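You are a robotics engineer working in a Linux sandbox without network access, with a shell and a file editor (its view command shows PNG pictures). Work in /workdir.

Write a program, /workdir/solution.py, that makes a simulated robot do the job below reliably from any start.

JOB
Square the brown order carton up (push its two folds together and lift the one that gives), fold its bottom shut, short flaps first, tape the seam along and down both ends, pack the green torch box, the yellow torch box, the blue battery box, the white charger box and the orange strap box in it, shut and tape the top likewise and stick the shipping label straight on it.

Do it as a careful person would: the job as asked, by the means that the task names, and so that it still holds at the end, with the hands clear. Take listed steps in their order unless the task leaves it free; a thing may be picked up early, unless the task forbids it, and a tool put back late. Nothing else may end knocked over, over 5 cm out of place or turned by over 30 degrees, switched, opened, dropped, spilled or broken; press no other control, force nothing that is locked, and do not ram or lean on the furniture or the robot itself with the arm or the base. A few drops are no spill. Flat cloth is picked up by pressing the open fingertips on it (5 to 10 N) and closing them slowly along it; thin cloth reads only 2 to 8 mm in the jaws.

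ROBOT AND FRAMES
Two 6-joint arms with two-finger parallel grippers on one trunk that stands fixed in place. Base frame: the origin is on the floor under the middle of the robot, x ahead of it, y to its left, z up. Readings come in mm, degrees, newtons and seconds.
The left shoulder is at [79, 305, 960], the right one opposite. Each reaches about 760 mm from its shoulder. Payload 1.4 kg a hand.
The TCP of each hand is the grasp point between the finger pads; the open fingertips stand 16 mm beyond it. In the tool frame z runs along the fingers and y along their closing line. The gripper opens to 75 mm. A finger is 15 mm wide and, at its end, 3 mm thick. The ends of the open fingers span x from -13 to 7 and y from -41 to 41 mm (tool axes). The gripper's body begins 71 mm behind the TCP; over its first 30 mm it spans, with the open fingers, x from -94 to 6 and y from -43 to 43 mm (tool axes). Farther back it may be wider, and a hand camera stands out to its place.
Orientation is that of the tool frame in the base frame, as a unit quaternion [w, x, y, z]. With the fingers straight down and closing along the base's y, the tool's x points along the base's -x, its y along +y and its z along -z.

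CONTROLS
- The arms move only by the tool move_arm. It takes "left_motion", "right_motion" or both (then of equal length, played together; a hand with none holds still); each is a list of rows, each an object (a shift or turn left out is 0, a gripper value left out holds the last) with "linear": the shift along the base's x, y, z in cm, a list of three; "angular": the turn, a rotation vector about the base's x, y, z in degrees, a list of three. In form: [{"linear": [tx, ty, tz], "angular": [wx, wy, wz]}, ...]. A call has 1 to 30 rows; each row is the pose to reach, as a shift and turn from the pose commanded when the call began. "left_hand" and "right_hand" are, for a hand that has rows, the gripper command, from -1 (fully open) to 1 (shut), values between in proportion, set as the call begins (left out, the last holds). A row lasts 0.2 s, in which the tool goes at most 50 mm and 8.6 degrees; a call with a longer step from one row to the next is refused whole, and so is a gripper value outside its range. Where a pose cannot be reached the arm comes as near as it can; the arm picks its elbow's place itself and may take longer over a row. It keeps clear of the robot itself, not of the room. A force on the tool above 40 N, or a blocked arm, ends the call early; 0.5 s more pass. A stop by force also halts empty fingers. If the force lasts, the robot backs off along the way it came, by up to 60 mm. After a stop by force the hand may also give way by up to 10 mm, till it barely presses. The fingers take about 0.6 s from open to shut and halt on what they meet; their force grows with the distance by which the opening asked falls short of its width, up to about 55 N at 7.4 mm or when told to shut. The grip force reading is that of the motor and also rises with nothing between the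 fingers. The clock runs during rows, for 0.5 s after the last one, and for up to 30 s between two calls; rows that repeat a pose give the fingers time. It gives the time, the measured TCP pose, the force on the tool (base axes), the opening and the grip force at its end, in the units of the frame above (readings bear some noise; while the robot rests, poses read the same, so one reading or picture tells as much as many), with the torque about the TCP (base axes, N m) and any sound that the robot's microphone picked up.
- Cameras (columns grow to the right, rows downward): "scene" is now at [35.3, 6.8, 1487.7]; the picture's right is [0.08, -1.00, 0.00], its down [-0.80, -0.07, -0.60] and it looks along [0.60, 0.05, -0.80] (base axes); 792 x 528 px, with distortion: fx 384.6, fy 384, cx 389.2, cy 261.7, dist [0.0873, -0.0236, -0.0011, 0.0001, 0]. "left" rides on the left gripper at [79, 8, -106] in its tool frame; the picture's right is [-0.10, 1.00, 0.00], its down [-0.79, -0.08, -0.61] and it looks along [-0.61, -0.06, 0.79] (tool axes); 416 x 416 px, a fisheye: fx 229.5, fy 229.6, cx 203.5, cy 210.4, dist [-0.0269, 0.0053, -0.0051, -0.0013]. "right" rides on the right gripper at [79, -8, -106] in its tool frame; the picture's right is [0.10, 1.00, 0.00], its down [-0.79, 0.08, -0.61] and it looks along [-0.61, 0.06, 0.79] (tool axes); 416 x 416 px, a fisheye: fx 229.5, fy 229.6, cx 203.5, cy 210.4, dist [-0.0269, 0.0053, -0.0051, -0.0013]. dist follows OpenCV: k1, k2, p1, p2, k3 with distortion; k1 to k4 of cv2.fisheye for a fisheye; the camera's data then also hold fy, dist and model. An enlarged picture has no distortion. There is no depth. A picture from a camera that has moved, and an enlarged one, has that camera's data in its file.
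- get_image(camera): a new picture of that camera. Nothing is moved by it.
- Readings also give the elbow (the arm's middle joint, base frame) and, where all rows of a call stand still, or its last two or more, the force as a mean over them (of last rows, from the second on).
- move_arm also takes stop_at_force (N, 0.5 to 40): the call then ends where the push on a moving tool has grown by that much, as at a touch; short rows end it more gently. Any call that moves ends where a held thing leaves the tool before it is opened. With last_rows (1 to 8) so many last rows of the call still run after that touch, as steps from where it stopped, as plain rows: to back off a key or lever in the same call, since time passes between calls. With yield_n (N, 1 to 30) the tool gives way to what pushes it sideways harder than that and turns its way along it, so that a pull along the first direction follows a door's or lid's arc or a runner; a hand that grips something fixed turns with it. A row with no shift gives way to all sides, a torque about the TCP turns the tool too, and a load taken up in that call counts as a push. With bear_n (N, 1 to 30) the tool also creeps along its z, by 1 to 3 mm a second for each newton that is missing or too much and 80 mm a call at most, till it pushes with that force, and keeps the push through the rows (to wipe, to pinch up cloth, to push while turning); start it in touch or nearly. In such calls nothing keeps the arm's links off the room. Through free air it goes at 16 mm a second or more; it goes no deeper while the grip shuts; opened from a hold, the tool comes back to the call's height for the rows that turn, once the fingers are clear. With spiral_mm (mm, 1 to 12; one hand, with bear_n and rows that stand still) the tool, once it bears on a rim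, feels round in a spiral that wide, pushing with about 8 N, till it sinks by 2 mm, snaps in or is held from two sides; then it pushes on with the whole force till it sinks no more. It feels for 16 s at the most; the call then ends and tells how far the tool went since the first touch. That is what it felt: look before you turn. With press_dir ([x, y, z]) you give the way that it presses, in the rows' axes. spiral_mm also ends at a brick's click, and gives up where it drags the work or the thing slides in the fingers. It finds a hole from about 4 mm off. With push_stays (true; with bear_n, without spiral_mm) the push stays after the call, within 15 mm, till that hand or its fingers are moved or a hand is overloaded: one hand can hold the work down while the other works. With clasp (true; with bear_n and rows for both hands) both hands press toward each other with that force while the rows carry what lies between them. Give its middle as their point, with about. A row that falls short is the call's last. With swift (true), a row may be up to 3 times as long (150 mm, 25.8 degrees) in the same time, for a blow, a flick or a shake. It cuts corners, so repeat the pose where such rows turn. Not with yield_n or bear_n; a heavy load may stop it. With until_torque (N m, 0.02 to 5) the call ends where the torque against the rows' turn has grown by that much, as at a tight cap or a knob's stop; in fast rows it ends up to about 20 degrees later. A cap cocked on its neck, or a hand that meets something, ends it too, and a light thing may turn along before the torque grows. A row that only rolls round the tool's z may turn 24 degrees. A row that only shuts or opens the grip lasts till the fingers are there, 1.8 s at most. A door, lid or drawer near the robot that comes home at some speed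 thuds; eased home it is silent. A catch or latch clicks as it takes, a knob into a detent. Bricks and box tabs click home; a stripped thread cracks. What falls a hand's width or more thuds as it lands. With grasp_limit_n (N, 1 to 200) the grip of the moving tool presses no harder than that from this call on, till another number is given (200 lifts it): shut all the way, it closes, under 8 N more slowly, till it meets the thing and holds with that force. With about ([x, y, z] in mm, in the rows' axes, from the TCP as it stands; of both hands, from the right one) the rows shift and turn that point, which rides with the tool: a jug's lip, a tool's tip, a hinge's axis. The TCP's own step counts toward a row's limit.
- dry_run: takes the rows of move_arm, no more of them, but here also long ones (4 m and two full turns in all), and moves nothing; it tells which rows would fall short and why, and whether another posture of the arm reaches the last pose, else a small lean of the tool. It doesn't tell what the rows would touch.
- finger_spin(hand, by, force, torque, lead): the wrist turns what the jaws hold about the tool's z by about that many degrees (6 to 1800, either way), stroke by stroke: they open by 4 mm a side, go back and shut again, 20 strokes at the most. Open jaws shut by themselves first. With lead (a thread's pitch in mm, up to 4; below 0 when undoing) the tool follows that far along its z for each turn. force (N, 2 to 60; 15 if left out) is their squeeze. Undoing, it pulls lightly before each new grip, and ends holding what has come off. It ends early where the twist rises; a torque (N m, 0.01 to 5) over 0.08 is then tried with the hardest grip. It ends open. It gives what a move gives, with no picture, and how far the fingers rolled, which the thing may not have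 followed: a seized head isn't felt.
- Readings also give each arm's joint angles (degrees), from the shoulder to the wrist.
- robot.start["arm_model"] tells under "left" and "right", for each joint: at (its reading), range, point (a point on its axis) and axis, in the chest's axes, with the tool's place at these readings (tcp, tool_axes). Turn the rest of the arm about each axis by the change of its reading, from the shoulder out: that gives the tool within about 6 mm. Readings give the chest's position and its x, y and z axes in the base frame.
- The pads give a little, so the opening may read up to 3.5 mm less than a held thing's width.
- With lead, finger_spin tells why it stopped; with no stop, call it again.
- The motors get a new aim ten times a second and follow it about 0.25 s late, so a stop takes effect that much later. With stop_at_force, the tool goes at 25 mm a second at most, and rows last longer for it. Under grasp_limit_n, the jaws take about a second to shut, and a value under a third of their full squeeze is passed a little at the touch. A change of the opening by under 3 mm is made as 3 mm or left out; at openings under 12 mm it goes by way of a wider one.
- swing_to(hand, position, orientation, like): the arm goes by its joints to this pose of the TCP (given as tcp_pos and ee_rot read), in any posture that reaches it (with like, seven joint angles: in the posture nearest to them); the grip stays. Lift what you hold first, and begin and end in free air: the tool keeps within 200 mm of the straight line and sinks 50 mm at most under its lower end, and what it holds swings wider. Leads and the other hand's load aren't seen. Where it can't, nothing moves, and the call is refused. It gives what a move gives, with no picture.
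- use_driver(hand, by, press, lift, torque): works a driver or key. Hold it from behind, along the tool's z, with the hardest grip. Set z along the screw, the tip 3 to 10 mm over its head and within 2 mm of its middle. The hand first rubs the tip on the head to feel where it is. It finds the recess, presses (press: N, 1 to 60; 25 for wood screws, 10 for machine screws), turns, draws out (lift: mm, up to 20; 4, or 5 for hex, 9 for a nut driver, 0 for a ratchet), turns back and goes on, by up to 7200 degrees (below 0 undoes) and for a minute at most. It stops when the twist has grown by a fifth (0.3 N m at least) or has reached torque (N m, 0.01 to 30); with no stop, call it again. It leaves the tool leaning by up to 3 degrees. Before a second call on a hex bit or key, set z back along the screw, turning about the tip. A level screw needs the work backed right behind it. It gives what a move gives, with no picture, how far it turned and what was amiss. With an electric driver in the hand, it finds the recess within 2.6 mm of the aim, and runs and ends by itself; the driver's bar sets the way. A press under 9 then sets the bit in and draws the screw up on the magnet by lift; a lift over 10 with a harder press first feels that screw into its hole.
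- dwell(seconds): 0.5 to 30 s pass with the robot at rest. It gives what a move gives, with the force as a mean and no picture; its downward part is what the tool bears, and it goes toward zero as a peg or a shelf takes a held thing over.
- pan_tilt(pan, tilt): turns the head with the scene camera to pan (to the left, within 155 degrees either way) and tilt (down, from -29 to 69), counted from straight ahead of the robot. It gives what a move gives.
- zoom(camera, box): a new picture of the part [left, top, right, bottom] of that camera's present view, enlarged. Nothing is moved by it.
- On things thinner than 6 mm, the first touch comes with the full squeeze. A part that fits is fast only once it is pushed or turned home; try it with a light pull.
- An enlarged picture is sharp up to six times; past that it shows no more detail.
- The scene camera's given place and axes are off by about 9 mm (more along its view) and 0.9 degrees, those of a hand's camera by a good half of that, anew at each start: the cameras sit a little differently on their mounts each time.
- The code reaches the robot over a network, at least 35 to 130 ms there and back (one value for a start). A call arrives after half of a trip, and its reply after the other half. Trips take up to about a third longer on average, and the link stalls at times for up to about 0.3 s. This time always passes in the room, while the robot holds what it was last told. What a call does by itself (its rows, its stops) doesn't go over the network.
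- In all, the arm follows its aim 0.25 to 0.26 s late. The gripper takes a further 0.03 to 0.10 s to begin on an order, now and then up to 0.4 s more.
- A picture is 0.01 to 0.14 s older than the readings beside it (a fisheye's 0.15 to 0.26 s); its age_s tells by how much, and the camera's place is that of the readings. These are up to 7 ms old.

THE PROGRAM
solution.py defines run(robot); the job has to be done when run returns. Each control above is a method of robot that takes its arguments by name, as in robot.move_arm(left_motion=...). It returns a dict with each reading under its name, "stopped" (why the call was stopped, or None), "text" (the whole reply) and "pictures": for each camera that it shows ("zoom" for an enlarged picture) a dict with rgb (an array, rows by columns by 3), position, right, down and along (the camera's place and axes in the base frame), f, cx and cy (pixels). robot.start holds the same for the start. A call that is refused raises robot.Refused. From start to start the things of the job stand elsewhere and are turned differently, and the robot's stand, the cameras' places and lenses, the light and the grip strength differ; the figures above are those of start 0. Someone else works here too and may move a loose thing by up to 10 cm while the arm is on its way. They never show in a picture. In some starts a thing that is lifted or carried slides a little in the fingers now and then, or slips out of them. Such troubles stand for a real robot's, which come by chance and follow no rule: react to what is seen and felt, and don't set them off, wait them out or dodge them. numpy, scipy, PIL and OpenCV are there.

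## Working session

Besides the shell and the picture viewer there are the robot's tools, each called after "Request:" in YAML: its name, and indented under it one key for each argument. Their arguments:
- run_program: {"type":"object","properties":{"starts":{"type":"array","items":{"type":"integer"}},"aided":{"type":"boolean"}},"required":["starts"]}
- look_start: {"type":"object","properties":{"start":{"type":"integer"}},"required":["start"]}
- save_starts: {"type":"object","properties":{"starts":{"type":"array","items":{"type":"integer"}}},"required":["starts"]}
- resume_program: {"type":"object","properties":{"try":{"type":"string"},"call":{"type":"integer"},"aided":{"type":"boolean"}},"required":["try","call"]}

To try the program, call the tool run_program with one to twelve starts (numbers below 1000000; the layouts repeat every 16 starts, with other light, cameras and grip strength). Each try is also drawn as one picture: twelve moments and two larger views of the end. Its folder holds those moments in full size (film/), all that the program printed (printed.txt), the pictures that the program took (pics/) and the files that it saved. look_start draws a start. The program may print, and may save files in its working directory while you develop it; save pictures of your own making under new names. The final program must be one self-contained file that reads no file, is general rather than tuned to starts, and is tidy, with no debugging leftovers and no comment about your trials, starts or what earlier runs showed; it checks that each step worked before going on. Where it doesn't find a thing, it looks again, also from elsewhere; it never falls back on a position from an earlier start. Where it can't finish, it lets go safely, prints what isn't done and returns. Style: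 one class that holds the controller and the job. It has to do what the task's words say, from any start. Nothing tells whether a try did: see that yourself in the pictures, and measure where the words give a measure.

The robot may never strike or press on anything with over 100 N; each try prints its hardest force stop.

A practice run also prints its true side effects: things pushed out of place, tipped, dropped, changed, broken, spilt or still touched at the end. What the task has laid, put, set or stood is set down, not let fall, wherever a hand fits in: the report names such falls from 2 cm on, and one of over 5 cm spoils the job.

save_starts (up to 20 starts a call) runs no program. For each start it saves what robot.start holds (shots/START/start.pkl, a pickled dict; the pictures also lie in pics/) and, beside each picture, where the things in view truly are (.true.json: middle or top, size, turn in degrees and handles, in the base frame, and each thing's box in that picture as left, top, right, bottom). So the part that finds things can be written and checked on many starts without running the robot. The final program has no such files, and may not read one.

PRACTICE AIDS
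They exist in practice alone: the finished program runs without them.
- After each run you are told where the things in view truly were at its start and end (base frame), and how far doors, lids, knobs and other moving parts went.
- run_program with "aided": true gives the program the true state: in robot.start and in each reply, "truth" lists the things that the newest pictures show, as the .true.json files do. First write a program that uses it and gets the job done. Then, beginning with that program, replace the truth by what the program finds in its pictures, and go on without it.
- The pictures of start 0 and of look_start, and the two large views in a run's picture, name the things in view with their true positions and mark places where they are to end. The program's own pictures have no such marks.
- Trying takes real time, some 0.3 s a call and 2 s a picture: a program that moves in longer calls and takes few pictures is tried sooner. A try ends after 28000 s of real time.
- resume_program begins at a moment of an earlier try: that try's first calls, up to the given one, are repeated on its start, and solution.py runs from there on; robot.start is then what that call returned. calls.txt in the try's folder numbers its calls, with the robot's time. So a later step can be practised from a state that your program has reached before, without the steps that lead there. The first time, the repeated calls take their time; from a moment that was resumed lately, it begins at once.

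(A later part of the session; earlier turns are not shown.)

```bash
cd /workdir; cat src/d_flaps.py
```

```text
    # ------------------------------------------------------------ the flaps

    def rim(self):
        """Frame at the middle of the creases of the upper flaps."""
        return self.body() @ pose(Z * DEPTH / 2)

    def work_place(self):
        """Where the flaps are folded: clear of the tools board, and turned so that the right arm reaches the left end."""
        for y in range(0, 80, 3):
            place = vec(412, y, 1 + 0.07 * y) if self.lower == OPEN else vec(447, y, 3 + 0.15 * y)
            right_end = strung(((-WIDTH / 2, -LENGTH / 2, 4), (WIDTH / 2 + 35, -LENGTH / 2, 4), 4))
            if gap_to_solids(placed(level(*place), right_end), self.solids['tools board'], floor=0) > 8:
                break
        return place

    def on_right_flap(self, rim, angle, force=0.0, x=-44.0):
        inward, up = on_flap(angle, np.interp(angle, (22, 75), (62, 52)))
        tip = vec(x, inward - LENGTH / 2, up)
        T = rim @ over_end('right', tip, np.interp(angle, (0, 60), (25, 33)), -6)
        return loaded('right', T, (rim[:3, :3] @ into_flap(angle, Y) * force, apply(rim, tip)))

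    def on_far_flap(self, rim, angle, force=0.0, shove=0.0):
        inward, up = on_flap(angle, np.interp(angle, (20, 45, 85), (68, 58, 51)), 8)
        tip = vec(WIDTH / 2 - inward, np.interp(angle, (30, 70), (-10, -40)), up)
        T = rim @ over_end('right', tip, np.interp(angle, (0, 60), (25, 45)), np.interp(angle, (0, 60), (10, 0)))
        return loaded('right', T, (rim[:3, :3] @ (into_flap(angle, -X) * force - shove * X), apply(rim, tip)))

    def astride(self, rim, angle, force=0.0, roll=0.0, pinch=0.0):
        """The left hand astride the near flap: one finger folds the left flap, and rolling folds the near one with the other.

        As it rolls, the hand slews so that the broad roots of its fingers stay out of the far flap's way.
        """
        inward, up = on_flap(angle, np.interp(angle, (22, 85), (61, 42)))
        tip = vec(np.interp(angle, (0, 75), (-53, -48)) + min(roll, 40) / 6, LENGTH / 2 - inward, up)
        slew = np.interp(angle, (-20, 40), (20, 6)) + np.interp(roll, (40, 100), (0, 10))
        T = rim @ over_end('left', tip, np.interp(roll, (30, 100), (15, 27)), slew, roll, 26 if roll else 37)
        push = rim[:3, :3] @ into_flap(roll / 2, X) * pinch
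        return loaded('left', T, (rim[:3, :3] @ into_flap(angle, -Y) * force - push * (1, 1, 0), apply(rim, tip)),
                      (push, apply(T, (-5, -24, 10))))

    def on_near_flap(self, rim, angle, force=0.0, shove=0.0, beyond=0.0, opening=ASTRIDE_SEAM):
        """One left finger on the near flap. With open jaws, the other reaches across the seam and bears on the far flap."""
        inward, up = on_flap(angle, np.interp(angle, (40, 85), (64, 54)), 7)
        tip = vec(inward - WIDTH / 2, 60, up)
        T = rim @ over_end('left', tip, np.interp(angle, (0, 60), (35, 40)), 0, 0, -opening / 2 - 1)
        return loaded('left', T, (rim[:3, :3] @ (into_flap(angle, X) * force + shove * X), apply(rim, tip)),
                      (-beyond * (Z + 0.3 * rim[:3, 1]), apply(rim, tip + (ASTRIDE_SEAM + 2) * X)))

    def fold_long_flap(self, hand, angle):
        """Follow the far flap down with the right hand, or the near one with the left.

        A finger that runs ahead of the flap slides to the crease, so each push starts from the angle reached,
        and a finger that has slid too far is set anew.
        """
        def push(*stage):
            self.go(**{hand: on_it(self.rim(), *stage)}, step=14, rest=2)
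            self.see_carton()
            x, _, z = apply(inverse(self.rim()) @ self.tool(hand), (5, -self.width(hand) / 2, 16))
            inward = WIDTH / 2 + SIDE[hand] * x
            return np.degrees(np.arctan2(inward, z)) + 4, np.hypot(inward, z)

        on_it = functools.partial(self.on_near_flap, opening=self.opening[hand]) if hand == 'left' else self.on_far_flap
        shove = 1.0
        for _ in range(14):
            wanted = min(angle + 19, 90)
            downward = np.interp(wanted, (45, 75), (0, 1))
            angle, reach = push(wanted, 5.6 + shove * downward, shove * (1 - downward))
            shove += np.clip(0.1 * (wanted - angle), -0.8, 1.0)
            if angle > 66 and reach > 41:
                angle, reach = push(90, 11)
                if angle > 82 and reach > 39:
                    return
            if reach < np.interp(angle, (55, 66), (47, 41)):
                push(0.5 * angle - 25)
                angle, shove = 0.5 * angle - 8, 1.5
        raise RuntimeError('a long flap does not go down')

    def top_values(self, view, image, xs, ys):
        """An image's values on a grid in the plane of the shut flaps."""
        xs, ys = np.meshgrid(xs, ys)
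        return sampled(view, image, apply(self.rim(), np.stack([xs, ys, np.full(xs.shape, CARD / 2)], -1)))[0]

    def fold_far_flap(self):
        """It is down once its half of the opening looks as brown and bright as the near flap: the inside is darker."""
        for _ in range(3):
            rim = self.rim()
            shifts = ((-96, -165, 0), (0, -110, 22), (0, 0, 24), (0, 0, 6))
            behind = [shifted(self.on_far_flap(rim, -20), rim[:3, :3] @ shift) for shift in shifts]
            self.go(right=[shifted(self.tool('right'), 8 * Z), *behind], step=25)
            self.fold_long_flap('right', 0)
            view, ys = self.close_up(self.rim()[:3, 3], 170), np.arange(-15, 21, 5)
            near, far = (np.median(self.top_values(view, view['tones'][2], np.arange(x, x + 31, 5), ys)) for x in (-55, 45))
            if near - far < 0.38 and np.median(self.top_values(view, likeness(view, 'brown'), np.arange(45, 76, 5), ys)) >= 0:
                return
        raise RuntimeError('the far flap does not stay down')

    def spread_flaps(self):
        """Bend the long flaps outward for a moment, since one that leans in would bar the short flaps' way."""
        def inside(angle, force=0.0, rise=0.0):
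            rim, pair = self.rim() @ pose(R=rot(Z, 0.7 * force)), {}
            inward, up = on_flap(angle, 68, -5)
            for hand, side in SIDE.items():
                tip = vec(side * (WIDTH / 2 - inward), 30 - side * WIDTH / 2 * np.cos(np.radians(self.shear)), up + rise)
                T = rim @ over_end(hand, tip, 52 - 3 * side, 15 + 17 * side)
                pair[hand] = loaded(hand, T, (-force * rim[:3, :3] @ into_flap(angle, -side * X), apply(rim, tip)))
            return pair

        self.reach_for(lambda: inside(12, rise=55), self.see_carton, grip={'left': 0, 'right': 0})
        self.go_both([inside(12), inside(0), inside(-8, 3.5), inside(-19, 5.5)], step=12, rest=5)
        self.go_both([inside(-10, 1.5), inside(8, rise=55)], step=15)
        self.set_carton(upper=BENT if self.upper == BENT else SPLAYED)
        self.see_carton()

    def fold_short_flaps(self):
        """Press both short flaps down and keep them there. Returns the rim's frame that the hands go by.

        They only fit into a tube that stands square, and it shears easily. So the right finger is set off from the left one
        to shear it the right way, both keep it firmly on the table, and they twist it square halfway and to and fro at the end.
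        """
        def pressing(angle, force, twist=0.0, weight=0.0):
            pair = {'left': self.astride(rim, min(angle, 94), 1.15 * force), 'right': self.on_right_flap(rim, angle, force, offset)}
            return {hand: loaded(hand, T, (-SIDE[hand] * twist * rim[:3, 0] - weight * Z, apply(T, (0, 0, 16)))) for hand, T in pair.items()}

        def start():
            rim = self.rim()
            return {'left': shifted(self.astride(rim, -20), 25 * rim[:3, 1] + 10 * Z),
                    'right': shifted(self.on_right_flap(rim, -20), -20 * rim[:3, 1])}

        def squared():
            twist = 0.0
            for _ in range(10):
                self.see_carton()
                askew = self.shear - 90
                if not 0.9 < abs(askew) < 9:
                    break
                twist = np.clip(max(twist / askew, 0.5 / abs(askew)) * askew + np.clip(0.3 * askew, -0.9, 0.9), -5, 5)
                self.go_both([pressing(45, 4.6, twist)], step=6, rest=2)
            return abs(askew) < 3

        self.reach_for(start, self.see_carton, grip={'left': 70, 'right': 0})
        rim, tube = self.rim(), self.lower == OPEN
        offset = np.clip(-50 - 1.5 * (self.shear - 90), -57, -42)
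        self.go_both([pressing(-20, 0), pressing(0, 0)], step=10, rest=0)
        self.go_both([pressing(10, 2), pressing(22, 4, weight=1.5 * tube), pressing(45, 4.6)], step=6)
        self.set_carton(upper=BENT)
        if not tube or squared():
            rim = self.rim()
            self.go_both([pressing(45, 4.6), pressing(75, 5.4), pressing(100, 5.7)], step=10)
            for twist in (3.5, -3.5, 0) if tube else ():
                self.go_both([pressing(100, 5.7, twist)], step=10, rest=2)
            down = pressing(100, 0)
            if all((self.tool(hand) - down[hand])[2, 3] < 12 for hand in HANDS) and (self.tool('left') - self.tool('right'))[:3, 3] @ rim[:3, 1] < 200:
                return rim
            self.go_both([pressing(75, 3)], step=15, rest=0)
        self.go_both([pressing(40, 2), pressing(10, 0), start()], step=12)
        self.set_carton(shear=90.0)
        raise RuntimeError('the short flaps do not go down')

    def fold_from_open(self):
        """Fold the short flaps, the near flap half over them, and the far flap, on which the right hand stays."""
        self.spread_flaps()
        rim = self.fold_short_flaps()
        self.go(right=[self.on_right_flap(rim, *stage) for stage in ((70, 2), (40, 0), (40, 0, 25), (70, 3.5, 25), (100, 5.7, 25))], step=12)
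        self.set_carton(upper=HALF_SHUT)
        try:
            self.go(left=[self.astride(rim, 96, 6.7, *stage) for stage in ((30, 1), (50, 3), (65, 4), (80, 4.5), (100, 5.5))],
                    step=10, turn=5, grip={'left': 45})
            self.grip('left', 49, rest=1)  # jaws that opened last count as empty, so the flap may shift in them
            self.see_carton()
            self.go(right=self.on_right_flap(rim, 80, 0, 25), step=25, rest=0)
            self.fold_far_flap()
        except RuntimeError:
            self.back_off('right')
            raise
        finally:
            self.go(left=[self.astride(rim, 92, 0, 70), self.astride(rim, 88, 0, 40), shifted(self.astride(rim, 88, 0, 5), 15 * Z)],
                    step=12, grip={'left': ASTRIDE_SEAM})

    def fold_from_half_shut(self):
        """The same where the near flap keeps the short flaps down already."""
        def start():
            rim = self.rim()
            return {'left': shifted(self.on_near_flap(rim, 0, opening=0), 50 * Z),
                    'right': shifted(self.on_far_flap(rim, -20), rim[:3, :3] @ (-96, -165, 0))}

        self.reach_for(start, self.see_carton, grip={'left': 0, 'right': 0})
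        self.go(left=[self.on_near_flap(self.rim(), angle, opening=0) for angle in (0, 20)], step=12, rest=0)
        self.fold_long_flap('left', 25)
        self.fold_far_flap()
        self.go(left=[self.on_near_flap(self.rim(), angle, opening=0) for angle in (70, 45, 20, 8)], step=15, rest=0)

    def fold_flaps(self):
        """Fold the short flaps, then the long ones. The left hand stays on them and holds them flat."""
        self.see_carton()
        self.slide_carton(self.work_place())
        if self.upper == HALF_SHUT:
            self.fold_from_half_shut()
        else:
            self.fold_from_open()
        self.go(left=[self.on_near_flap(self.rim(), angle) for angle in (8, 20)], step=12, rest=0, grip={'left': ASTRIDE_SEAM})
        self.fold_long_flap('left', 25)
        self.go(left=self.on_near_flap(self.rim(), 90, 8, beyond=8), step=12, rest=2)
        off = self.on_far_flap(self.rim(), 90)
        self.go(right=[off, shifted(off, 70 * Z - 60 * self.rim()[:3, 1])], step=20)
        self.holding_flaps = True
        self.set_carton(upper=SHUT, shear=90.0)
        self.see_carton()
```

```bash
cd /workdir; cat src/e_tape.py
```

```text
    # ------------------------------------------------------------ the tape gun

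    def holding(self, G, *pushes):
        """The right hand's command that has the gun at G, bearing its weight and pushing as given."""
        return loaded('right', G @ self.gun_grip, (GUN_WEIGHT * Z, apply(G, GUN_CENTROID)), *pushes)

    def held_gun(self):
        return self.tool('right') @ inverse(self.gun_grip)

    def take_gun(self, slant=None):
        grip = handle_grip(slant)
        for _ in range(4):
            self.see_gun()
            G = self.poses['gun']
            self.travel(right=shifted(G @ grip, 85 * Z), grip={'right': 60})
            self.see_gun()
            if rows_between(G, self.poses['gun'], 9, 5) > 1:
                continue
            if self.descend('right', G @ grip, 40 * Z) < 9:
                self.grip('right', 0, rest=5)
                if 17 < self.width('right') < 29:
                    self.gun_grip, self.roller_error = inverse(G) @ self.tool('right'), np.zeros(3)
                    self.load['right'] = placed(inverse(self.gun_grip), GUN_BEADS)
                    del self.solids['gun']
                    self.go(right=self.holding(shifted(G, 70 * Z)), step=15)
                    return
            self.grip('right', 60)
            self.go(right=shifted(G @ grip, 85 * Z))
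            self.park('right')
        raise RuntimeError('the tape gun could not be taken')

    def lay_gun(self, G):
        self.travel(right=self.holding(shifted(G, 60 * Z)), step=28)
        self.go(right=[self.holding(shifted(G, 12 * Z)), shifted(G @ self.gun_grip, -2 * Z)], step=10, rest=3)
        self.load['right'] = None
        self.grip('right', 60)
        self.set_gun(G)
        self.go(right=shifted(self.aim['right'], 85 * Z))

    def ready_place(self):
        """Where the gun lies crosswise on its board, so that the hand can take it either way round."""
        def merit(G):
            raised = shifted(G, 70 * Z)
            holds = [handle_grip(slant) for slant in (None, HIGH_SLANT, LOW_SLANT)]
            grips = [shifted(G @ hold, height * Z) for hold in holds for height in (0, 85)]
            grips += [loaded('right', raised @ hold, (GUN_WEIGHT * Z, raised[:3, 3])) for hold in holds]
            q, margin = solve('right', np.array(grips))
            hand, gun = self.beads('right', q, 60)[:, UPPER_BEADS:], placed(G, GUN_BEADS)
            return min(margin.min(), *(gap_to_solids(beads, self.solids['feeder'], floor=0).min() for beads in (hand, gun)))

        places = [self.poses['tools board'] @ level(x, y, yaw, GUN_HEIGHT - TABLE)
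                  for y, yaw, x in itertools.product((-60, -45, -30, -75), (-90, -100, -80, -110, -70), (-85, -100, -70))]
        return max(places, key=lambda G: min(merit(G), 22))

    def lay_gun_ready(self):
        self.poses['gun ready'] = self.ready_place()
        self.take_gun()
        self.poses.setdefault('gun home', self.poses['gun'])
        self.lay_gun(self.poses['gun ready'])
        self.park('right')
        self.see_gun()

    def put_gun_back(self):
        for _ in range(3):
            self.take_gun()
            self.lay_gun(self.poses['gun home'])
            self.park('right')
            self.see_gun()
            if rows_between(self.poses['gun'], self.poses['gun home'], 25, 12) < 1:
                return
        raise RuntimeError('the tape gun is not back in its place')

    # ------------------------------------------------------------ taping

    def seam(self):
        """Frame in the middle of the shut flaps, as the right hand's readings have it when the roller is there."""
        return shifted(self.rim(), CARD / 2 * Z - self.roller_error)

    def rolling(self, y, z, attitude, force=(0, 0)):
        """The right hand's command that has the roller at (y, z) in the seam's plane, pushing along y and z."""
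        seam = self.seam()
        G = seam @ gun_on_seam(y, z, *attitude)
        return self.holding(G, (seam[:3, :3] @ vec(0, *force), apply(G, ROLLER)))

    def roll(self, *stages, step=8):
        """Take the gun through stages, each as rolling takes it. Returns where the roller got to, and whether tape came off the roll."""
        self.sounds = []
        self.go(right=[self.rolling(*stage) for stage in stages], step=step, turn=4, rest=2)
        return apply(inverse(self.seam()) @ self.held_gun(), ROLLER), 'rip' in self.sounds

    def sight_gun(self, on_top=False):
        """Look where the roller truly is and whether the gun has turned in the jaws. On the carton, the roller's height is known."""
        def seen_at(*error):
            return pose(roller + error[:3], from_rotvec(error[3:]) @ G[:3, :3]) @ pose(-ROLLER)

        def model(*error):
            return gun_layers(seen_at(*error), from_behind=G[1, 0] < -0.6)

        def turned(angle):
            error = (tcp - roller) - rot(G[:3, 1], angle) @ (tcp - roller)
            return vec(*error[:2], self.rim()[2, 3] + CARD / 2 + 12 - roller[2] if on_top else -7, *(angle * G[:3, 1]))

        G, tcp = self.held_gun(), self.tool('right')[:3, 3]
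        roller = apply(G, ROLLER)
        view = self.close_up(apply(G, (10, -15, 0)), 170, bare=True)
        tape, red, dark = (likeness(view, colour) for colour in ('tape', 'red', 'dark'))
        both = np.maximum(tape, red)
        scores = [score * (120 / view['f']) ** 2 for score in (both.clip(-1, 0), both.clip(0), (red.clip(0) - tape.clip(0)) / 2, dark)]
        error = max((fitted(view, scores, model, turned(angle), (8, 8, 0.01 if on_top else 2, 1.5, 1.5, 1.5)) for angle in (0, -9, 9)),
                    key=lambda error: covered(view, scores, model(*error)) - 0.02 * error[3:] @ error[3:])
        if agreement(view, [both], model(*error)) < 0.3:
            raise RuntimeError('the tape gun is not where the hand should hold it')
        if abs(error[3:] @ G[:3, 1]) > 5:
            self.gun_grip[:3, :3] = rot(Y, -error[3:] @ G[:3, 1]) @ self.gun_grip[:3, :3]
        self.roller_error = roller + error[:3] - apply(self.held_gun(), ROLLER)

    def see_seam(self):
        """The shut carton's place, set right by its seam: the tape on it or, as a raised flap's edge only seems farther, a near dark line."""
        def merit(change):
            shift, turn = change
            columns = np.round(shift - xs[0] - ys * np.radians(turn)).astype(int)
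            return score[np.arange(len(ys)), columns].sum() - 0.002 * shift ** 2 - 0.05 * turn ** 2

        view, xs, ys = self.see_carton(), np.arange(-60, 61), np.arange(-115, 116, 5)
        light, tape, seen = (self.top_values(view, image, xs, ys) for image in (view['tones'][2], likeness(view, 'tape'), view['unhidden']))
        line = (cv2.blur(light, (11, 1)) - light).clip(0, 0.1) * seen * (tape < 0) * (xs < 6)
        score = cv2.blur(tape.clip(0), (49, 1)) + 2 * line
        shift, turn = max(itertools.product(range(-18, 19), np.arange(-5, 5.1, 0.5)), key=merit)
        self.set_carton(self.place + vec(*shift * self.rim()[:2, 0], turn))

    def pinning(self, stance, height=0.0, force=(0, 0)):
        """The left hand pinning the carton by its seam, from above the right arm."""
        y, slew, pitch, roll = stance
        rim = self.rim()
        tip = apply(rim, (-6, y, CARD / 2 + height))
        T = at_tip(tip, rot(Z, slew) @ rot(Y, -pitch) @ DOWN @ rot(Z, roll))
        return loaded('left', T, (rim[:3, :3] @ vec(0, *force), tip))

    def plan_left_end(self):
        """The gun's attitude for the left end wall and the pinning hand's stance that leave the arms the most room.

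        A gun that is slewed much lays no tape. The robot keeps the commanded poses apart,
        so there has to be room between those as well as between the true ones.
        """
        seam, obstacles = self.seam(), self.obstacles('carton')
        carton = [solid(seam, (0, 0, -100), (WIDTH, LENGTH, 200))]
        stages = ((128, 12, (1, -3.5)), (147, 0, (0.5, -1.5)), (AT_WALL, -TAIL, (-7, -1.5)), (AT_WALL + 3, -TAIL + 8, (0, 0)))
        usual, spread = vec(58, 8, -2, -14, -18, 45, -10), vec(2.5, 3.2, 2.5, 10, 10, 3, 12)

        def lacks(change):
            attitude, stance = np.split(usual + spread * change, [3])
            true = [seam @ gun_on_seam(y, z, *attitude) @ self.gun_grip for y, z, _ in stages]
            q, margins = solve('right', np.array([true, [self.rolling(y, z, attitude, force) for y, z, force in stages]]))
            right, commanded = self.beads('right', q, bare=True)
            left = self.beads('left', solve('left', np.array([self.pinning(stance), self.pinning(stance, 0, (3, -9))]))[0], 0)
            rooms = (gap_to_beads(commanded, left[1]) - 14, gap_to_beads(right, left[0]) - 8, 3 * margins.min(0),
                     2 * gap_to_solids(right[:, UPPER_BEADS:], obstacles), 2 * gap_to_solids(right[:, UPPER_BEADS:], carton))
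            return np.concatenate([((28 - np.ravel(rooms)).clip(0) ** 2) / 20, 1.5 * change])

        change = least_squares(lacks, np.full(7, 0.1), bounds=(-2, 2), diff_step=0.3, max_nfev=15).x
        return np.split(usual + spread * change, [3])

    def tape_right_end(self):
        """Press the tape's end on the right wall and roll up over the edge."""
        upright, low = ((-10, 0, tilt + (0 if self.lower == OPEN else 4)) for tilt in (0, 5))
        for aside in (0, 0, 10, -10):
            self.travel(right=self.rolling(-AT_WALL - 50, -50, low), step=28)
            self.see_seam()
            self.sight_gun()
            self.roller_error[0] += aside
            (_, y, _), _ = self.roll((-AT_WALL, -TAIL, low), (-AT_WALL, -TAIL, low, (6.5, 0)))
            self.roller_error[1] -= np.clip(y + AT_WALL - 5, -12, 15)
            if self.roll((-AT_WALL, -23, upright, (6, 0)), (-AT_WALL, -8, upright, (4.5, 0)))[1]:
                break
            self.roll((-AT_WALL, -8, upright), (-AT_WALL - 40, -8, upright), step=20)
        else:
            raise RuntimeError('the tape does not stick')
        for lift in (0, 1, 2, 3):
            (_, y, z), _ = self.roll((-AT_WALL, 2, upright, (3, lift)), (-138, 8, upright, (2.3, lift)), (-132, 12, upright, (1.8, lift - 0.7)))
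            if y > -129 and z > 5:
                self.roll((-122, 12, upright, (1.5, -3)), (-108, 12, (-8, 0, 0), (1.5, -5)), (-90, 12, (-5, 0, 0), (1.5, -6)))
                return
        raise RuntimeError('the roller does not come over the edge')

    def tape_along(self, start, end):
        """Roll from one stage on the seam to another, and once more if no tape comes off."""
        for _ in range(3):
            self.sight_gun(on_top=True)
            if self.roll((*start, (0, -6)), (*end, (1, -6.5)))[1]:
                return
            self.roll(end, (end[0], 45, end[2]), (start[0] - 15, 45, start[2]), (start[0] - 15, *start[1:]), (start[0] - 15, *start[1:], (0, -6)), step=14)
        raise RuntimeError('the tape does not stick')

    def tape_left_end(self, attitude):
        """Roll over the left edge and down the wall. Returns whether tape came off there."""
        for further in (0, 6, 12):
            (_, _, z), _ = self.roll(*((y + further, z, attitude, force) for y, z, force in (
                (128, 12, (1, -3.5)), (136, 10, (1, -2.5)), (141, 0, (0.5, -1.5)), (141, -10, (-0.5, -0.5)))))
            if z < -2:
                break
        else:
            raise RuntimeError('the roller does not come over the edge')
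        for force in (7, 8.5, 10):
            self.roll((AT_WALL, -16, attitude, (-force, 0)))
            _, stuck = self.roll((AT_WALL, -TAIL, attitude, (-force, -1.5)))
            self.roll((AT_WALL + 3, -TAIL + 8, attitude))
            if stuck:
                return True
            self.roll((AT_WALL + 3, -16, attitude))
        return False

    def hold_flaps(self):
        self.reach_for(lambda: {'left': shifted(self.on_near_flap(self.rim(), 90), 50 * Z)}, self.see_carton, grip={'left': ASTRIDE_SEAM})
        self.go(left=[self.on_near_flap(self.rim(), 90), self.on_near_flap(self.rim(), 90, 8, beyond=8)], step=12, rest=2)
        self.holding_flaps = True

    def tape_shows(self):
        """Whether tape is seen on the seam from end to end."""
        view = self.close_up(self.rim()[:3, 3], 170)
        return (self.top_values(view, likeness(view, 'tape'), np.linspace(-6, 6, 5), np.arange(-116, 117, 2)).mean(1) > 0).all()

    def tape_seam(self):
        """Up the right end, along the seam and down the left end. The left hand holds the flaps until the tape does."""
        if not self.holding_flaps:
            self.see_carton()
            self.slide_carton(vec(445, *self.work_place()[1:]), slack=25)
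            self.park('right')
            self.hold_flaps()
        self.take_gun(HIGH_SLANT if self.lower == OPEN else LOW_SLANT)
        self.tape_right_end()
        self.tape_along((-85, 12, (-5, 0, 0)), (22, 12, (0, 0, 0)))

        T = self.tool('left')
        self.holding_flaps = False
        self.go(left=[T, shifted(T, (0, 10, 25)), shifted(T, (0, 60, 55))], step=14, grip={'left': ASTRIDE_SEAM + 6})
        self.travel(left=ALOFT, grip={'left': 0})
        attitude, _ = self.plan_left_end()
        self.roll((50, 12, attitude, (0, -5.5)))
        self.see_seam()
        self.tape_along((55, 12, attitude), (110, 12, attitude))
        self.see_seam()
        attitude, stance = self.plan_left_end()
        self.roll((110, 12, attitude, (0, -6)))
        self.travel(left=self.pinning(stance, 30))
        self.go(left=[self.pinning(stance, 0, force) for force in ((0, 0), (0, -8), (3, -9))], step=8, rest=2)
        stuck = self.tape_left_end(attitude)
        self.go(left=[self.pinning(stance), self.pinning(stance, 30)], step=12, grip={'left': 6})
        self.travel(left=ALOFT)
        self.roll((AT_WALL + 12, -20, attitude), (AT_WALL + 12, 30, attitude), (100, 55, 0.6 * attitude), (0, 40, 0.1 * attitude), step=20)
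        self.lay_gun(self.poses['gun ready'])
        self.park()
        self.see_seam()
        if not (stuck and self.tape_shows()):
            raise RuntimeError('the tape has a gap')
```

```bash
cd /workdir; cat src/b_motion.py; cat tmp/le.py; cat tmp/t5.py; cat tmp/sv.py
```

```text
class CartonPacker:
    """The controller and the job. A step that goes wrong raises RuntimeError."""

    def __init__(self, robot):
        self.robot = robot
        self.reading = dict(robot.start)
        self.aim = {hand: self.tool(hand) for hand in HANDS}
        self.drift = dict.fromkeys(HANDS, 0.0)  # how far a commanded pose may be from the aim since rows fell short
        self.opening = {hand: FULL_OPENING for hand in HANDS}
        self.load = {hand: None for hand in HANDS}  # beads of what each hand carries, in its tool frame
        self.sounds = []
        self.random = np.random.default_rng(0)
        self.head = None
        self.mount = np.zeros(6)
        self.tint = None
        self.solids = {'trunk': TRUNK}
        self.poses = {}
        self.gun_grip = None  # the right tool's pose in the gun's frame
        self.roller_error = np.zeros(3)  # how far the held gun's roller is from where the readings put it
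        self.holding_flaps = False
        self.box_taken_at = None  # the left tool's pose there
        self.packed = []
        self.middle_lane = None  # between the torch boxes, in the carton's frame
        self.place = None  # the carton's x, y and yaw
        self.lying = True
        self.shear = 2.0  # angle between its walls
        self.upper = self.lower = OPEN  # its flaps that face up (or the robot), and the others

    # ------------------------------------------------------------ moving

    def call(self, control, **arguments):
        try:
            reply = getattr(self.robot, control)(**arguments)
        except self.robot.Refused as refusal:
            raise RuntimeError(f'{control} was refused: {refusal}') from None
        self.reading.update(reply)
        self.sounds += (reply.get('heard') or '').split(', ')
        return reply

    def tool(self, hand):
        w, x, y, z = self.reading[hand + '_ee_rot']
        return pose(self.reading[hand + '_tcp_pos'], Rotation.from_quat([x, y, z, w]).as_matrix())

    def width(self, hand):
        return self.reading[hand + '_grip_width']

    def lag(self, hand, point=(0, 0, 16)):
        """How far a point of the tool stays behind its commanded place."""
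        return apply(self.aim[hand], point) - apply(self.tool(hand), point)

    def play(self, rows, grip=None, **options):
        """Run rows of poses, given by hand, with the grippers set to the given openings."""
        self.opening.update(grip or {})
        for snags in range(8):
            before = self.aim
            trouble, rows = self.send(rows, grip or {}, options)
            if not trouble:
                return
            hand = 'left' if '(left hand)' in trouble else 'right'
            if 'left the tool' not in trouble:
                break
            if self.load[hand] is not None:
                self.load[hand] = None
                break
            # Nothing was meant to be held: the jaws only came free of something that they touched.
            if snags:
                grip = {**(grip or {}), hand: min(self.opening[hand] + 3, FULL_OPENING)}
                self.opening.update(grip)
            lags = sum(np.linalg.norm(np.array(poses[:30])[:, :3, 3] - self.aim[hand][:3, 3], axis=1) for hand, poses in rows.items())
            rows = self.rows_through({**{hand: [T] for hand, T in before.items()}, **{hand: poses[lags.argmin():] for hand, poses in rows.items()}})
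        raise RuntimeError(trouble)

    def send(self, rows, grip, options):
        """Returns what stopped the rows, if anything did, and the rows from that call on."""
        while any(rows.values()):
            arguments = {hand + '_hand': float(1 - 2 * opening / FULL_OPENING) for hand, opening in grip.items()}
            for hand, poses in rows.items():
                A = self.aim[hand]
                arguments[hand + '_motion'] = [
                    {'linear': ((T[:3, 3] - A[:3, 3]) / 10).tolist(), 'angular': to_rotvec(T[:3, :3] @ A[:3, :3].T).tolist()}
                    for T in poses[:30]]
            reply = self.call('move_arm', **arguments, **options)
            shortfalls, done = re.findall(r'(left|right) hand out of reach.*?row (\d+).*?short by ([\d.]+) mm', reply['text']), 30
            for hand, row, distance in shortfalls:
                self.drift[hand] += float(distance) + 1
                done = min(done, int(row))
            if reply['stopped'] or shortfalls and max(self.drift.values()) > 30:
                self.aim, self.drift = {hand: self.tool(hand) for hand in HANDS}, dict.fromkeys(HANDS, 1.0)
                self.anchor(*HANDS)
                return reply['stopped'] or 'an arm cannot go where it should', rows
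            self.aim = {**self.aim, **{hand: poses[:done][-1] for hand, poses in rows.items()}}
            rows = {hand: poses[done:] for hand, poses in rows.items()}
            if not shortfalls:
                self.anchor(*rows)
        return None, rows

    def anchor(self, *hands):
        """Rows are relative, so where the robot's commanded pose has drifted from the aim, this brings it back."""
        for hand in filter(self.drift.get, hands):
            x, y, z, w = Rotation.from_matrix(self.aim[hand][:3, :3]).as_quat().tolist()
            with contextlib.suppress(RuntimeError):
                self.call('swing_to', hand=hand, position=self.aim[hand][:3, 3].tolist(), orientation=[w, x, y, z],
                          like=self.reading[hand + '_joint angles'])
                self.drift[hand] = 0.0

    def rows_through(self, ways, step=35.0, turn=7.0):
        """Rows that lead straight through each hand's list of poses; step and turn limit a row."""
        rows, at = {hand: [] for hand in ways}, self.aim
        for index in range(max(map(len, ways.values()))):
            to = {hand: reachable(hand, way[min(index, len(way) - 1)]) for hand, way in ways.items()}
            count = max(1, int(np.ceil(max(rows_between(at[hand], to[hand], step, turn) for hand in ways) - 1e-6)))
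            for hand in ways:
                rows[hand] += [reachable(hand, blend(at[hand], to[hand], (row + 1) / count)) for row in range(count)]
            at = to
        return rows

    def go(self, left=None, right=None, step=35.0, turn=7.0, rest=1, grip=None):
        """Move through one pose or a list of poses for each hand, then rest for some rows."""
        ways = {hand: way if isinstance(way, list) else [way] for hand, way in zip(HANDS, (left, right)) if way is not None}
        self.play({hand: poses + poses[-1:] * rest for hand, poses in self.rows_through(ways, step, turn).items()}, grip)

    def go_both(self, pairs, **options):
        self.go(*([pair[hand] for pair in pairs] for hand in HANDS), **options)

    def grip(self, hand, opening, rest=4, **options):
        self.play({hand: [self.aim[hand]] * rest}, {hand: opening}, **options)

    def descend(self, hand, T, above, beyond=0.0):
        """Come down on a pose from `above` it, making up for the arm's sag. Returns how much higher the tool came to rest."""
        self.go(**{hand: shifted(T, above)}, step=20, rest=2)
        sag = self.lag(hand).clip(-15, 15)
        for shift in (above / 2, -beyond * unit(above)):
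            self.go(**{hand: shifted(T, sag + shift)}, step=12, rest=2)
            if (self.lag(hand) - sag)[2] < -9:
                break
        return (self.tool(hand) - T)[2, 3]

    def feel_down(self, poses):
        """Lower the hands bit by bit about the given poses until they touch. Returns how much higher each one did."""
        self.go(**{hand: shifted(T, 9 * Z) for hand, T in poses.items()}, step=12, rest=3)
        sag = {hand: self.lag(hand)[2] for hand in poses}
        for height in range(6, -13, -3):
            free = [hand for hand in poses if self.lag(hand)[2] > sag[hand] - 2.5]
            if free:
                self.go(**{hand: shifted(poses[hand], height * Z) for hand in free}, rest=2)
        return {hand: Z * (self.tool(hand) - T)[2, 3] for hand, T in poses.items()}

    def beads(self, hand, q=None, opening=None, bare=False):
        """An arm with its hand and, unless bare, its load as beads, at joint angles (or a stack of them)."""
        q = solve(hand, self.aim[hand])[0] if q is None else q
        parts = hand_beads(hand, max(self.opening[hand], self.width(hand)) if opening is None else opening)
        if self.load[hand] is not None and not bare:
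            parts = np.vstack([parts, self.load[hand]])
        return np.concatenate([placed(T, beads) for T, beads in zip(links(hand, q), (*LINK_BEADS, parts))], -2)

    def obstacles(self, *ignored):
        return [part for name, parts in self.solids.items() if name not in ignored for part in parts]

    def room(self, hand, poses, obstacles, opening=None):
        """Clearance from the obstacles at each pose, cut down where a joint is near its limit."""
        q, margin = solve(hand, poses)
        return np.minimum(gap_to_solids(self.beads(hand, q, opening)[..., UPPER_BEADS:, :], obstacles), 4 * margin - 8)

    def route(self, hand, goal, opening):
        """Joint angles along a smooth way to goal that keeps clear of all that is known and of the other arm."""
        start = solve(hand, self.aim[hand])[0]
        obstacles, other = self.obstacles(), self.beads(OTHER[hand])
        sag = vec(0, 0, 0 if self.load[hand] is None else LOAD_SAG[hand], 0)
        coarse, fine = (0.5 - 0.5 * np.cos(np.linspace(0, np.pi, count)) for count in (28, 161))

        def way(bends, t):
            t = t[:, None]
            q = start + (goal - start) * t + 3 * t * (1 - t) * ((1 - t) * bends[..., None, :6] + t * bends[..., None, 6:])
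            return q.clip(np.minimum(JOINT_LOW + 4, np.minimum(start, goal)), np.maximum(JOINT_HIGH - 4, np.maximum(start, goal)))

        def gaps(q):
            beads = self.beads(hand, q, max(opening, self.width(hand)))
            solved, margin = solve(hand, forward(hand, q))
            unsound = (np.abs(solved - q).max(-1) > 1) | (margin < 0)
            return np.minimum(gap_to_solids(beads[..., UPPER_BEADS:, :] - sag, obstacles), gap_to_beads(beads, other) - 20) - 60 * unsound

        ends = gaps(np.array([start, goal]))
        wanted = np.minimum(40, np.minimum(ends[0] + 120 * coarse, ends[1] + 120 * (1 - coarse)))

        def lacks(bends):
            return np.concatenate([(wanted - gaps(way(bends, coarse))).clip(0), 0.12 * bends], -1)

        def slopes(bends):
            values = lacks(bends + np.vstack([np.zeros(12), np.eye(12)]))
            return (values[1:] - values[0]).T

        best, best_lack = np.zeros(12), np.inf
        for attempt in range(6):
            trials = 12.0 * attempt * self.random.normal(size=(40 if attempt else 1, 12))
            bends = trials[(lacks(trials) ** 2).sum(1).argmin()]
            bends = least_squares(lambda change: lacks(bends + change), np.zeros(12), lambda change: slopes(bends + change),
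                                  x_scale=15, max_nfev=14, ftol=0.01).x + bends
            lack = lacks(bends)[:-12].max()
            if lack < best_lack:
                best, best_lack = bends, lack
            if best_lack < 8 + 3 * attempt:
                break
        if gaps(way(best, fine)).min() < min(ends.min() - 5, 5):
            raise RuntimeError(f'the {hand} arm has no free way')
        return way(best, fine)

    def travel(self, left=None, right=None, grip=None, step=38.0):
        """Take one arm after the other through free air to a pose, or to joint angles."""
        for hand, goal in zip(HANDS, (left, right)):
            if goal is None:
                continue
            if goal.ndim == 2:
                goal, _ = solve(hand, reachable(hand, goal))
            opening = (grip or {}).get(hand, self.opening[hand])
            poses = forward(hand, self.route(hand, goal, opening))
            done = np.cumsum([0] + [rows_between(A, B, step, step / 5.5) for A, B in zip(poses, poses[1:])])
            if done[-1] > 0.02 or opening != self.opening[hand]:
                rows = list(poses[np.searchsorted(done, np.linspace(0, done[-1], int(done[-1]) + 2)[1:-1])]) + [poses[-1]]
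                self.go(**{hand: rows}, step=48, turn=8.4, grip={hand: opening} if grip and hand in grip else None)

    def back_off(self, hand):
        """Stop pushing, and leave what the hand is near by the straight way that gains the most room."""
        T = self.tool(hand)
        directions = (Z, -T[:3, 2], Z - T[:3, 2], Z + SIDE[hand] * Y, Z - X, Z - SIDE[hand] * Y, SIDE[hand] * Y)
        ways = np.array([[shifted(T, distance * unit(direction)) for distance in (0, 10, 25, 45, 70, 100)] for direction in directions])
        rooms = np.minimum(self.room(hand, ways, self.obstacles()), 30)
        best = rooms.sum(1).argmax()
        self.go(**{hand: list(ways[best, :rooms[best].argmax() + 1])}, step=12)

    def park(self, *hands):
        self.travel(**{hand: PARKED for hand in hands or HANDS})

exec(open('dev/layouts.py').read())
def plan(c,usual=vec(58, 8, -2, -14, -18, 45, -10), spread=vec(2.5, 2.5, 2.5, 10, 10, 3, 12)):
    self=c
    seam, obstacles = self.seam(), self.obstacles('carton')
    carton = [solid(seam, (0, 0, -100), (WIDTH, LENGTH, 200))]
    stages = ((128, 12, (1, -3.5)), (147, 0, (0.5, -1.5)), (AT_WALL, -TAIL, (-7, -1.5)), (AT_WALL + 3, -TAIL + 8, (0, 0)))
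    def rooms(change):
        attitude, stance = np.split(usual + spread * change, [3])
        true = [seam @ gun_on_seam(y, z, *attitude) @ self.gun_grip for y, z, _ in stages]
        q, margins = solve('right', np.array([true, [self.rolling(y, z, attitude, force) for y, z, force in stages]]))
        right, commanded = self.beads('right', q, bare=True)
        left = self.beads('left', solve('left', np.array([self.pinning(stance), self.pinning(stance, 0, (3, -9))]))[0], 0)
        return np.array((gap_to_beads(commanded, left[1]) - 14, gap_to_beads(right, left[0]) - 8, 3 * margins.min(0),
                 2 * gap_to_solids(right[:, UPPER_BEADS:], obstacles), 2 * gap_to_solids(right[:, UPPER_BEADS:], carton)))
    def lacks(change): return np.concatenate([((28 - np.ravel(rooms(change))).clip(0) ** 2) / 20, 1.5 * change])
    change = least_squares(lacks, np.full(7, 0.1), bounds=(-2, 2), diff_step=0.3, max_nfev=15).x
    return (usual + spread * change).round().astype(int), rooms(change).min(1).round().astype(int)
def right_end(c):
    out=[]
    up,low=((-10,0,t+(0 if c.lower==OPEN else 4)) for t in (0,5))
    st=[(-AT_WALL-50,-50,low,(0,0)),(-AT_WALL,-TAIL,low,(6.5,0)),(-AT_WALL,-8,up,(4.5,0)),(-90,12,(-5,0,0),(1.5,-6)),(22,12,(0,0,0),(1,-6.5))]
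    T=np.array([[c.seam()@gun_on_seam(y,z,*a)@c.gun_grip for y,z,a,f in st],[c.rolling(*s) for s in st]])
    q,m=solve('right',T); B=c.beads('right',q[0],bare=True)
    return m.min(0).round().astype(int), round(gap_to_solids(B[:,UPPER_BEADS:],c.obstacles('carton')).min())
if __name__=='__main__':
  for s,lower in ((10,SHUT),(2,SHUT),(2,OPEN),(8,SHUT)):
    c=Ideal(s); c.set_gun(c.ready_place()); c.lying=False; c.shear=90.; c.lower=lower; c.upper=SHUT
    if lower==SHUT:
        for k in GOODS: del c.solids[k]
    del c.solids['gun']; c.gun_grip=handle_grip(HIGH_SLANT if lower==OPEN else LOW_SLANT); c.opening={'left':0,'right':23}
    c.roller_error=vec(5,-12,10) if s!=8 else vec(10,5,-12)
    x0,y0,_=c.work_place(); print('S',s,lower[0],'lane',np.round(c.lane()))
    for dx in (10,-15,-35):
        for yaw in (1,6,11):
            c.set_carton((x0+dx,y0+8,yaw)); print(c.place.round(),*plan(c),'| right',*right_end(c))
exec(open('dev/layouts.py').read())
_p=CartonPacker.plan_left_end
def pf(c):
    a=_p(c); c.info=(a[0].round(),); return a
CartonPacker.plan_left_end=pf
Ideal.fold_far_flap=lambda c:(c.go(right=[shifted(c.tool('right'),8*Z),*[shifted(c.on_far_flap(c.rim(),-20),c.rim()[:3,:3]@s) for s in ((-96, -165, 0), (0, -110, 22), (0, 0, 24), (0, 0, 6))]]),c.fold_long_flap('right',0))
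def one(s):
    out=[]
    for lower in (OPEN,SHUT):
        c=Ideal(s); c.poses['gun ready']=c.ready_place(); c.set_gun(c.ready_place()); c.lying=False; c.shear=90.; c.lower=lower; c.set_carton(c.work_place()); c.info=(); wp=c.place
        if lower==SHUT:
            for k in GOODS: del c.solids[k]
        if os.environ.get('HALF'): c.set_carton(upper=HALF_SHUT)
        attempt(c,c.fold_flaps); r=c.report(); c.skip=('gun','tools board')
        c.set_carton(c.place+((28,0,4) if lower==OPEN else (8,6,-1.5)))
        gun_step(c,c.tape_seam)
        out.append(' '.join(map(str,(s,wp,*c.info,r,'|',c.report(10)))))
    return '\n'.join(out)
from multiprocessing import Pool
for o in Pool(2).imap(one,[int(a) for a in sys.argv[1:]] or range(16)): print(o,flush=True)
exec(open('/workdir/tmp/cs.py').read().split("if __name__")[0])
R=[]
for d in sorted(glob.glob('/workdir/runs/1[0-9][0-9]_*')):
    if os.path.exists(d+'/state_20.pkl') and os.path.exists(d+'/log.txt') and '#20 get_image overview' in open(d+'/log.txt').read():
        try:
            if 20 in pics_of(os.path.basename(d)): R.append(os.path.basename(d))
        except Exception: pass
R=list({r.split('start')[1]:r for r in R}.values())
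class Cam(Fake):
    def __init__(s,run,gain):
        Fake.__init__(s); f=pics_of(run)[20]; j=json.load(open(f[:-3]+'json')); s.v={k:np.array(x) if isinstance(x,list) else x for k,x in j.items()}; s.v['rgb']=cv2.imread(f)[...,::-1].copy()
        s.truth=sv(int(run.split('start')[1])%16)[1]; s.gain=gain; s.n=0
    def pan_tilt(s,**k): return dict(text='')
    def get_image(s,camera): s.n+=1; return dict(pictures=dict(scene=s.v))
    def zoom(s,camera,box):
        s.n+=1; l,t,r,b=box; v=s.v; k=792/(r-l)
        z=dict(v,f=v['f']*k,cx=(v['cx']-l)*k,cy=(v['cy']-t)*k,dist=None); z.pop('model',None); z.pop('fy',None)
        u,w=np.meshgrid(np.arange(792),np.arange(528)); P=v['position']+100*(((u-z['cx'])/z['f'])[...,None]*v['right']+((w-z['cy'])/z['f'])[...,None]*v['down']+v['along'])
        m=project(v,P).astype(np.float32); z['rgb']=(cv2.remap(v['rgb'],m,None,cv2.INTER_CUBIC)*s.gain).clip(0,255).astype(np.uint8)
        return dict(pictures=dict(zoom=z))
if __name__=='__main__':
  gain=float(sys.argv[1]); bad=0; G={k:[] for k in GOODS}
  for run in R[:int(sys.argv[2])]:
    r=Cam(run,gain); c=CartonPacker(r); c.mount=load(run,20).mount; c.see_card(); line=''; flag=False
    for col in GOODS:
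        t=next((t for name,t in r.truth.items() if name.startswith(col) and name.endswith(' box')),None)
        try: r.n=0; view=c.see_box(col); n=r.n; view=c.see_box(col) if col=='yellow' else view; r.n=n
        except RuntimeError as e: line+=' %s NOT SEEN'%col; flag=True; continue
        if t is None: continue
        p=c.known_place(col); e=p[:2]-t['centre'][:2]; a=wrap(p[2]-t['yaw'],180); g=agreement(view,c.box_scoring(col)(view),c.box_model(col)(*p)); G[col].append(g)
        if np.linalg.norm(e)>9 or abs(a)>5 or r.n>3: line+=' %s %.0f/%.0f° %.2f n%d'%(col,np.linalg.norm(e),a,g,r.n); flag=True
    if flag: bad+=1
    if flag and bad<8: print(run,line,flush=True)
  print('bad',bad,'of',len(R),{k:(round(min(x),2),round(np.median(x),2)) for k,x in G.items() if x})
```

```bash
cd /workdir; sed -n 1,75p src/a_base.py; cat dev/layouts.py | head -90
```

```text
"""Sets up, packs, tapes and labels an order carton with two arms.

Lengths are in mm, angles in degrees and forces in N. Poses are 4 x 4 matrices in the base frame.
A solid is a (pose, half sizes) pair; beads are rows of (x, y, z, radius).
"""
import contextlib
import functools
import itertools
import re

import cv2
import numpy as np
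from scipy.optimize import least_squares, minimize
from scipy.spatial.transform import Rotation

X, Y, Z = np.eye(3)
TABLE = 740.0
BOARD_TOP = TABLE + 8.0

# The arms
HANDS = ('left', 'right')
SIDE = {'left': 1.0, 'right': -1.0}
OTHER = {'left': 'right', 'right': 'left'}
LEFT_SHOULDER = np.array([60.0, 300.0, 960.0])
JOINT_LOW = np.array([-148.0, -88.0, 2.0, -88.0, 2.0, -118.0])
JOINT_HIGH = np.array([173.0, 118.0, 175.0, 88.0, 178.0, 118.0])
JOINT_STIFFNESS = np.array([80.0, 80.0, 80.0, 10.0, 10.0, 10.0])  # N m per radian
PARKED = np.array([-75.0, 0.0, 88.0, 80.0, 90.0, -20.0])
ALOFT = np.array([-25.0, -10.0, 55.0, 60.0, 90.0, 0.0])
WRIST_TO_TCP = np.array([44.0, 0.0, 166.3])
FULL_OPENING = 75.0
LOAD_SAG = {'left': 10.0, 'right': 38.0}  # how far a box, and the tape gun, hang below their commanded places
LONGEST_LAG = 100.0  # an arm that stays much farther behind its command counts as blocked

# The carton, between its creases
LENGTH, WIDTH, DEPTH, FLAP, CARD = 250.0, 180.0, 96.5, 90.0, 3.5
OPEN, SHUT = (0.0,) * 4, (90.0,) * 4  # angles of the near, far, left and right flap
SPLAYED, BENT, HALF_SHUT = (-2.0, -2.0, 0.0, 0.0), (-2.0, -2.0, 40.0, 40.0), (55.0, 55.0, 85.0, 85.0)
ASTRIDE_SEAM = 60.0  # the jaws' opening with a finger on each long flap

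GOODS = {'green': (172.0, 56.0, 56.0), 'yellow': (172.0, 56.0, 56.0), 'blue': (72.0, 40.0, 22.0),
         'white': (70.0, 40.0, 34.0), 'orange': (66.0, 36.0, 24.0)}
TORCHES, SMALL_GOODS = ('green', 'yellow'), ('blue', 'white', 'orange')
BOX_SQUEEZE = 14.0  # a full squeeze would crush a box

# The label, and its profiles from the pinched end on: distance from its middle and height
LABEL_SIZE = (114.0, 76.0)
LABEL_HEIGHT = BOARD_TOP + 75.0
PINCH_DEPTH = 14.0
FLAT = ((-57, 0), (57, 0))
LANDED = ((-57, 9), (-35, 3), (-5, 0), (57, 0))
LANDING = ((-56, 29), (-22, 15), (18, 4), (55, 0))
HANGING = ((-55, 67), (-22, 49), (8, 24), (32, -2))

# The tape gun, in a frame at its middle with x toward the roller and z up as it lies
GUN_HEIGHT = BOARD_TOP + 29.0
GUN_WEIGHT = 4.5
GUN_CENTROID = np.array([12.0, 0.0, 0.0])
ROLLER = np.array([141.5, -50.5, 0.0])
AT_WALL = LENGTH / 2 + CARD + 12.0  # how far the roller's axis is from the carton's middle on an end wall
TAIL = 64.0  # how far the roller goes down an end wall
HIGH_SLANT, LOW_SLANT = 14.0, 7.0  # grips for the carton standing on its flaps, and on its bottom

OUTLINE_GAIN = 8.0  # a drawn outline is a little fat: as if the flat carton were this much nearer

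# Ranges of hue, saturation and brightness relative to the table top
COLOURS = {
    'brown': ((-9, 20), (0.29, 1.8), (-3, 3)),
    'red': ((-40, -8), (0.6, 9), (-3, 3)),
    'green': ((85, 150), (0.3, 9), (-3, 3)),
    'yellow': ((16, 45), (0.55, 9), (-3, 3)),
    'orange': ((-6, 16), (0.65, 9), (-3, 3)),
    'tape': ((-4, 20), (0.85, 9), (-3, 3)),
    'blue': ((165, 215), (0.24, 0.6), (-0.7, 3)),
    'pale blue': ((135, 215), (0.11, 0.6), (0.02, 3)),
"""true layouts from shots -> a packer with ideal arms and no vision"""
exec(open('/workdir/dev/off.py').read())
def truth_of(s):
    t=[]
    for cam in ('scene','left','right'):
        u=json.load(open('/workdir/shots/%d/pics/000_%s.true.json'%(s,cam))); t+=u if isinstance(u,list) else u['things']
    return {x['name']:x for x in t}
LAY=[(515,127,-10),(390,179,7),(449,233,10),(529,130,0),(508,77,4),(439,130,19),(402,84,13),(435,132,9),(418,232,-5),(398,126,3),(502,228,12),(515,173,-1),(413,76,-11),(493,126,-5),(378,103,1),(336,176,-8)]
CARDS=json.load(open('/workdir/dev/cards.json')) if os.path.exists('/workdir/dev/cards.json') else {}
class Ideal(CartonPacker):
    def __init__(c,s):
        super().__init__(Fake()); c.robot.hook=c.check; c.opening={h:0 for h in HANDS}; T=truth_of(s); c.worst={}; c.skip=()
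        l=T['shipping label']; L=c.poses['label']=level(*l['centre'][:2],wrap(l['yaw']+90,180),823); c.set_gun(L@pose((-67,155.5,-46))); c.poses['gun home']=c.poses['gun']
        c.solids['feeder']=[solid(L,(26,0,-38),(114,116,76)),solid(L,(0,0,0),(*LABEL_SIZE,2))]
        for k in GOODS:
            t=[x for n,x in T.items() if n.startswith(k)][0]; c.poses[k]=level(*t['centre'][:2],t['yaw'],t['centre'][2]); c.solids[k]=[solid(c.poses[k],(0,0,0),GOODS[k])]
        g,y=c.poses['green'][:3,3],c.poses['yellow'][:3,3]; p=g+120*unit(y-g)
        c.poses['order board']=level(*p[:2],heading(c.poses['green'])); c.poses['tools board']=L@pose((-65,70,-83))
        for n,size in (('order board',(210,320,8)),('tools board',(340,270,8))): c.solids[n]=[solid(c.poses[n],(0,0,4),size)]
        c.solids['card']=[sign_solid(level(*CARDS.get(str(s),(LAY[s][0]+250,80,0))))]
        x,y,w=LAY[s]; c.set_carton((*apply(level(x,y,w),(0,-90,0))[:2],w)); c.head=dict(position=vec(35,0,1488))
    def check(c,hands):
        f=sys._getframe(3)
        while f.f_code.co_name in('call','send','play','go','go_both','grip','squeeze','roll','_roll'): f=f.f_back
        w=c.worst.setdefault('%s:%d'%(f.f_code.co_name,(f.f_back if f.f_code.co_name=='travel' else f).f_lineno),{})
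        def low(k,v):
            if v<w.get(k,1e9): w[k]=v
        B={}
        for h in HANDS:
            q,m=solve(h,c.robot.T[h]); B[h]=c.beads(h,q,c.opening[h])
            if h in hands:
                low('ik',m)
                for n,sol in c.solids.items():
                    if n not in c.skip and (n!='carton' or f.f_code.co_name=='travel'): low(n,gap_to_solids(B[h][UPPER_BEADS:]+(0,0,1000,0),[(shifted(T,1000*Z),s) for T,s in sol]))
        low('arms',gap_to_beads(B['left'],B['right'])-20)
    def report(c,limit=12):
        out='; '.join('%s: %s'%(n,' '.join('%s=%.0f'%kv for kv in w.items() if kv[1]<(5 if kv[0]=='ik' else limit))) for n,w in c.worst.items() if any(v<(5 if k=='ik' else limit) for k,v in w.items())); c.worst={}; return out
for _n in dir(CartonPacker):
    if _n.startswith('see_'): setattr(Ideal,_n,lambda *a,**k:None)
Ideal.box_has_moved=lambda *a:False
def attempt(c,f,*a,**k):
    try: f(*a,**k)
    except RuntimeError as e:
        import traceback; c.worst['ERR %s %s'%(e,[(x.name,x.lineno) for x in traceback.extract_tb(e.__traceback__)[1:]])]={'ik':-99}
_w=CartonPacker.width
Ideal.width=lambda c,h:max(_w(c,h),getattr(c,'fakew',{}).get(h,0))
def gun_step(c,f,*a,**k):
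    c.fakew={'right':23}; attempt(c,f,*a,**k); c.fakew={}
Ideal.sight_gun=lambda *a,**k:None
Ideal.tape_shows=lambda *a:True
def _roll(c,*st,**k):
    CartonPacker.roll(c,*st,**k); y,z=st[-1][:2]; return vec(0,y+5*(y<0),z),True
Ideal.roll=_roll
Ideal.fold_far_flap=lambda c:(c.go(right=[shifted(c.tool('right'),8*Z),*[shifted(c.on_far_flap(c.rim(),-20),c.rim()[:3,:3]@s) for s in ((-96,-165,0),(0,-110,0),(0,0,0))]]),c.fold_long_flap('right',0))
```

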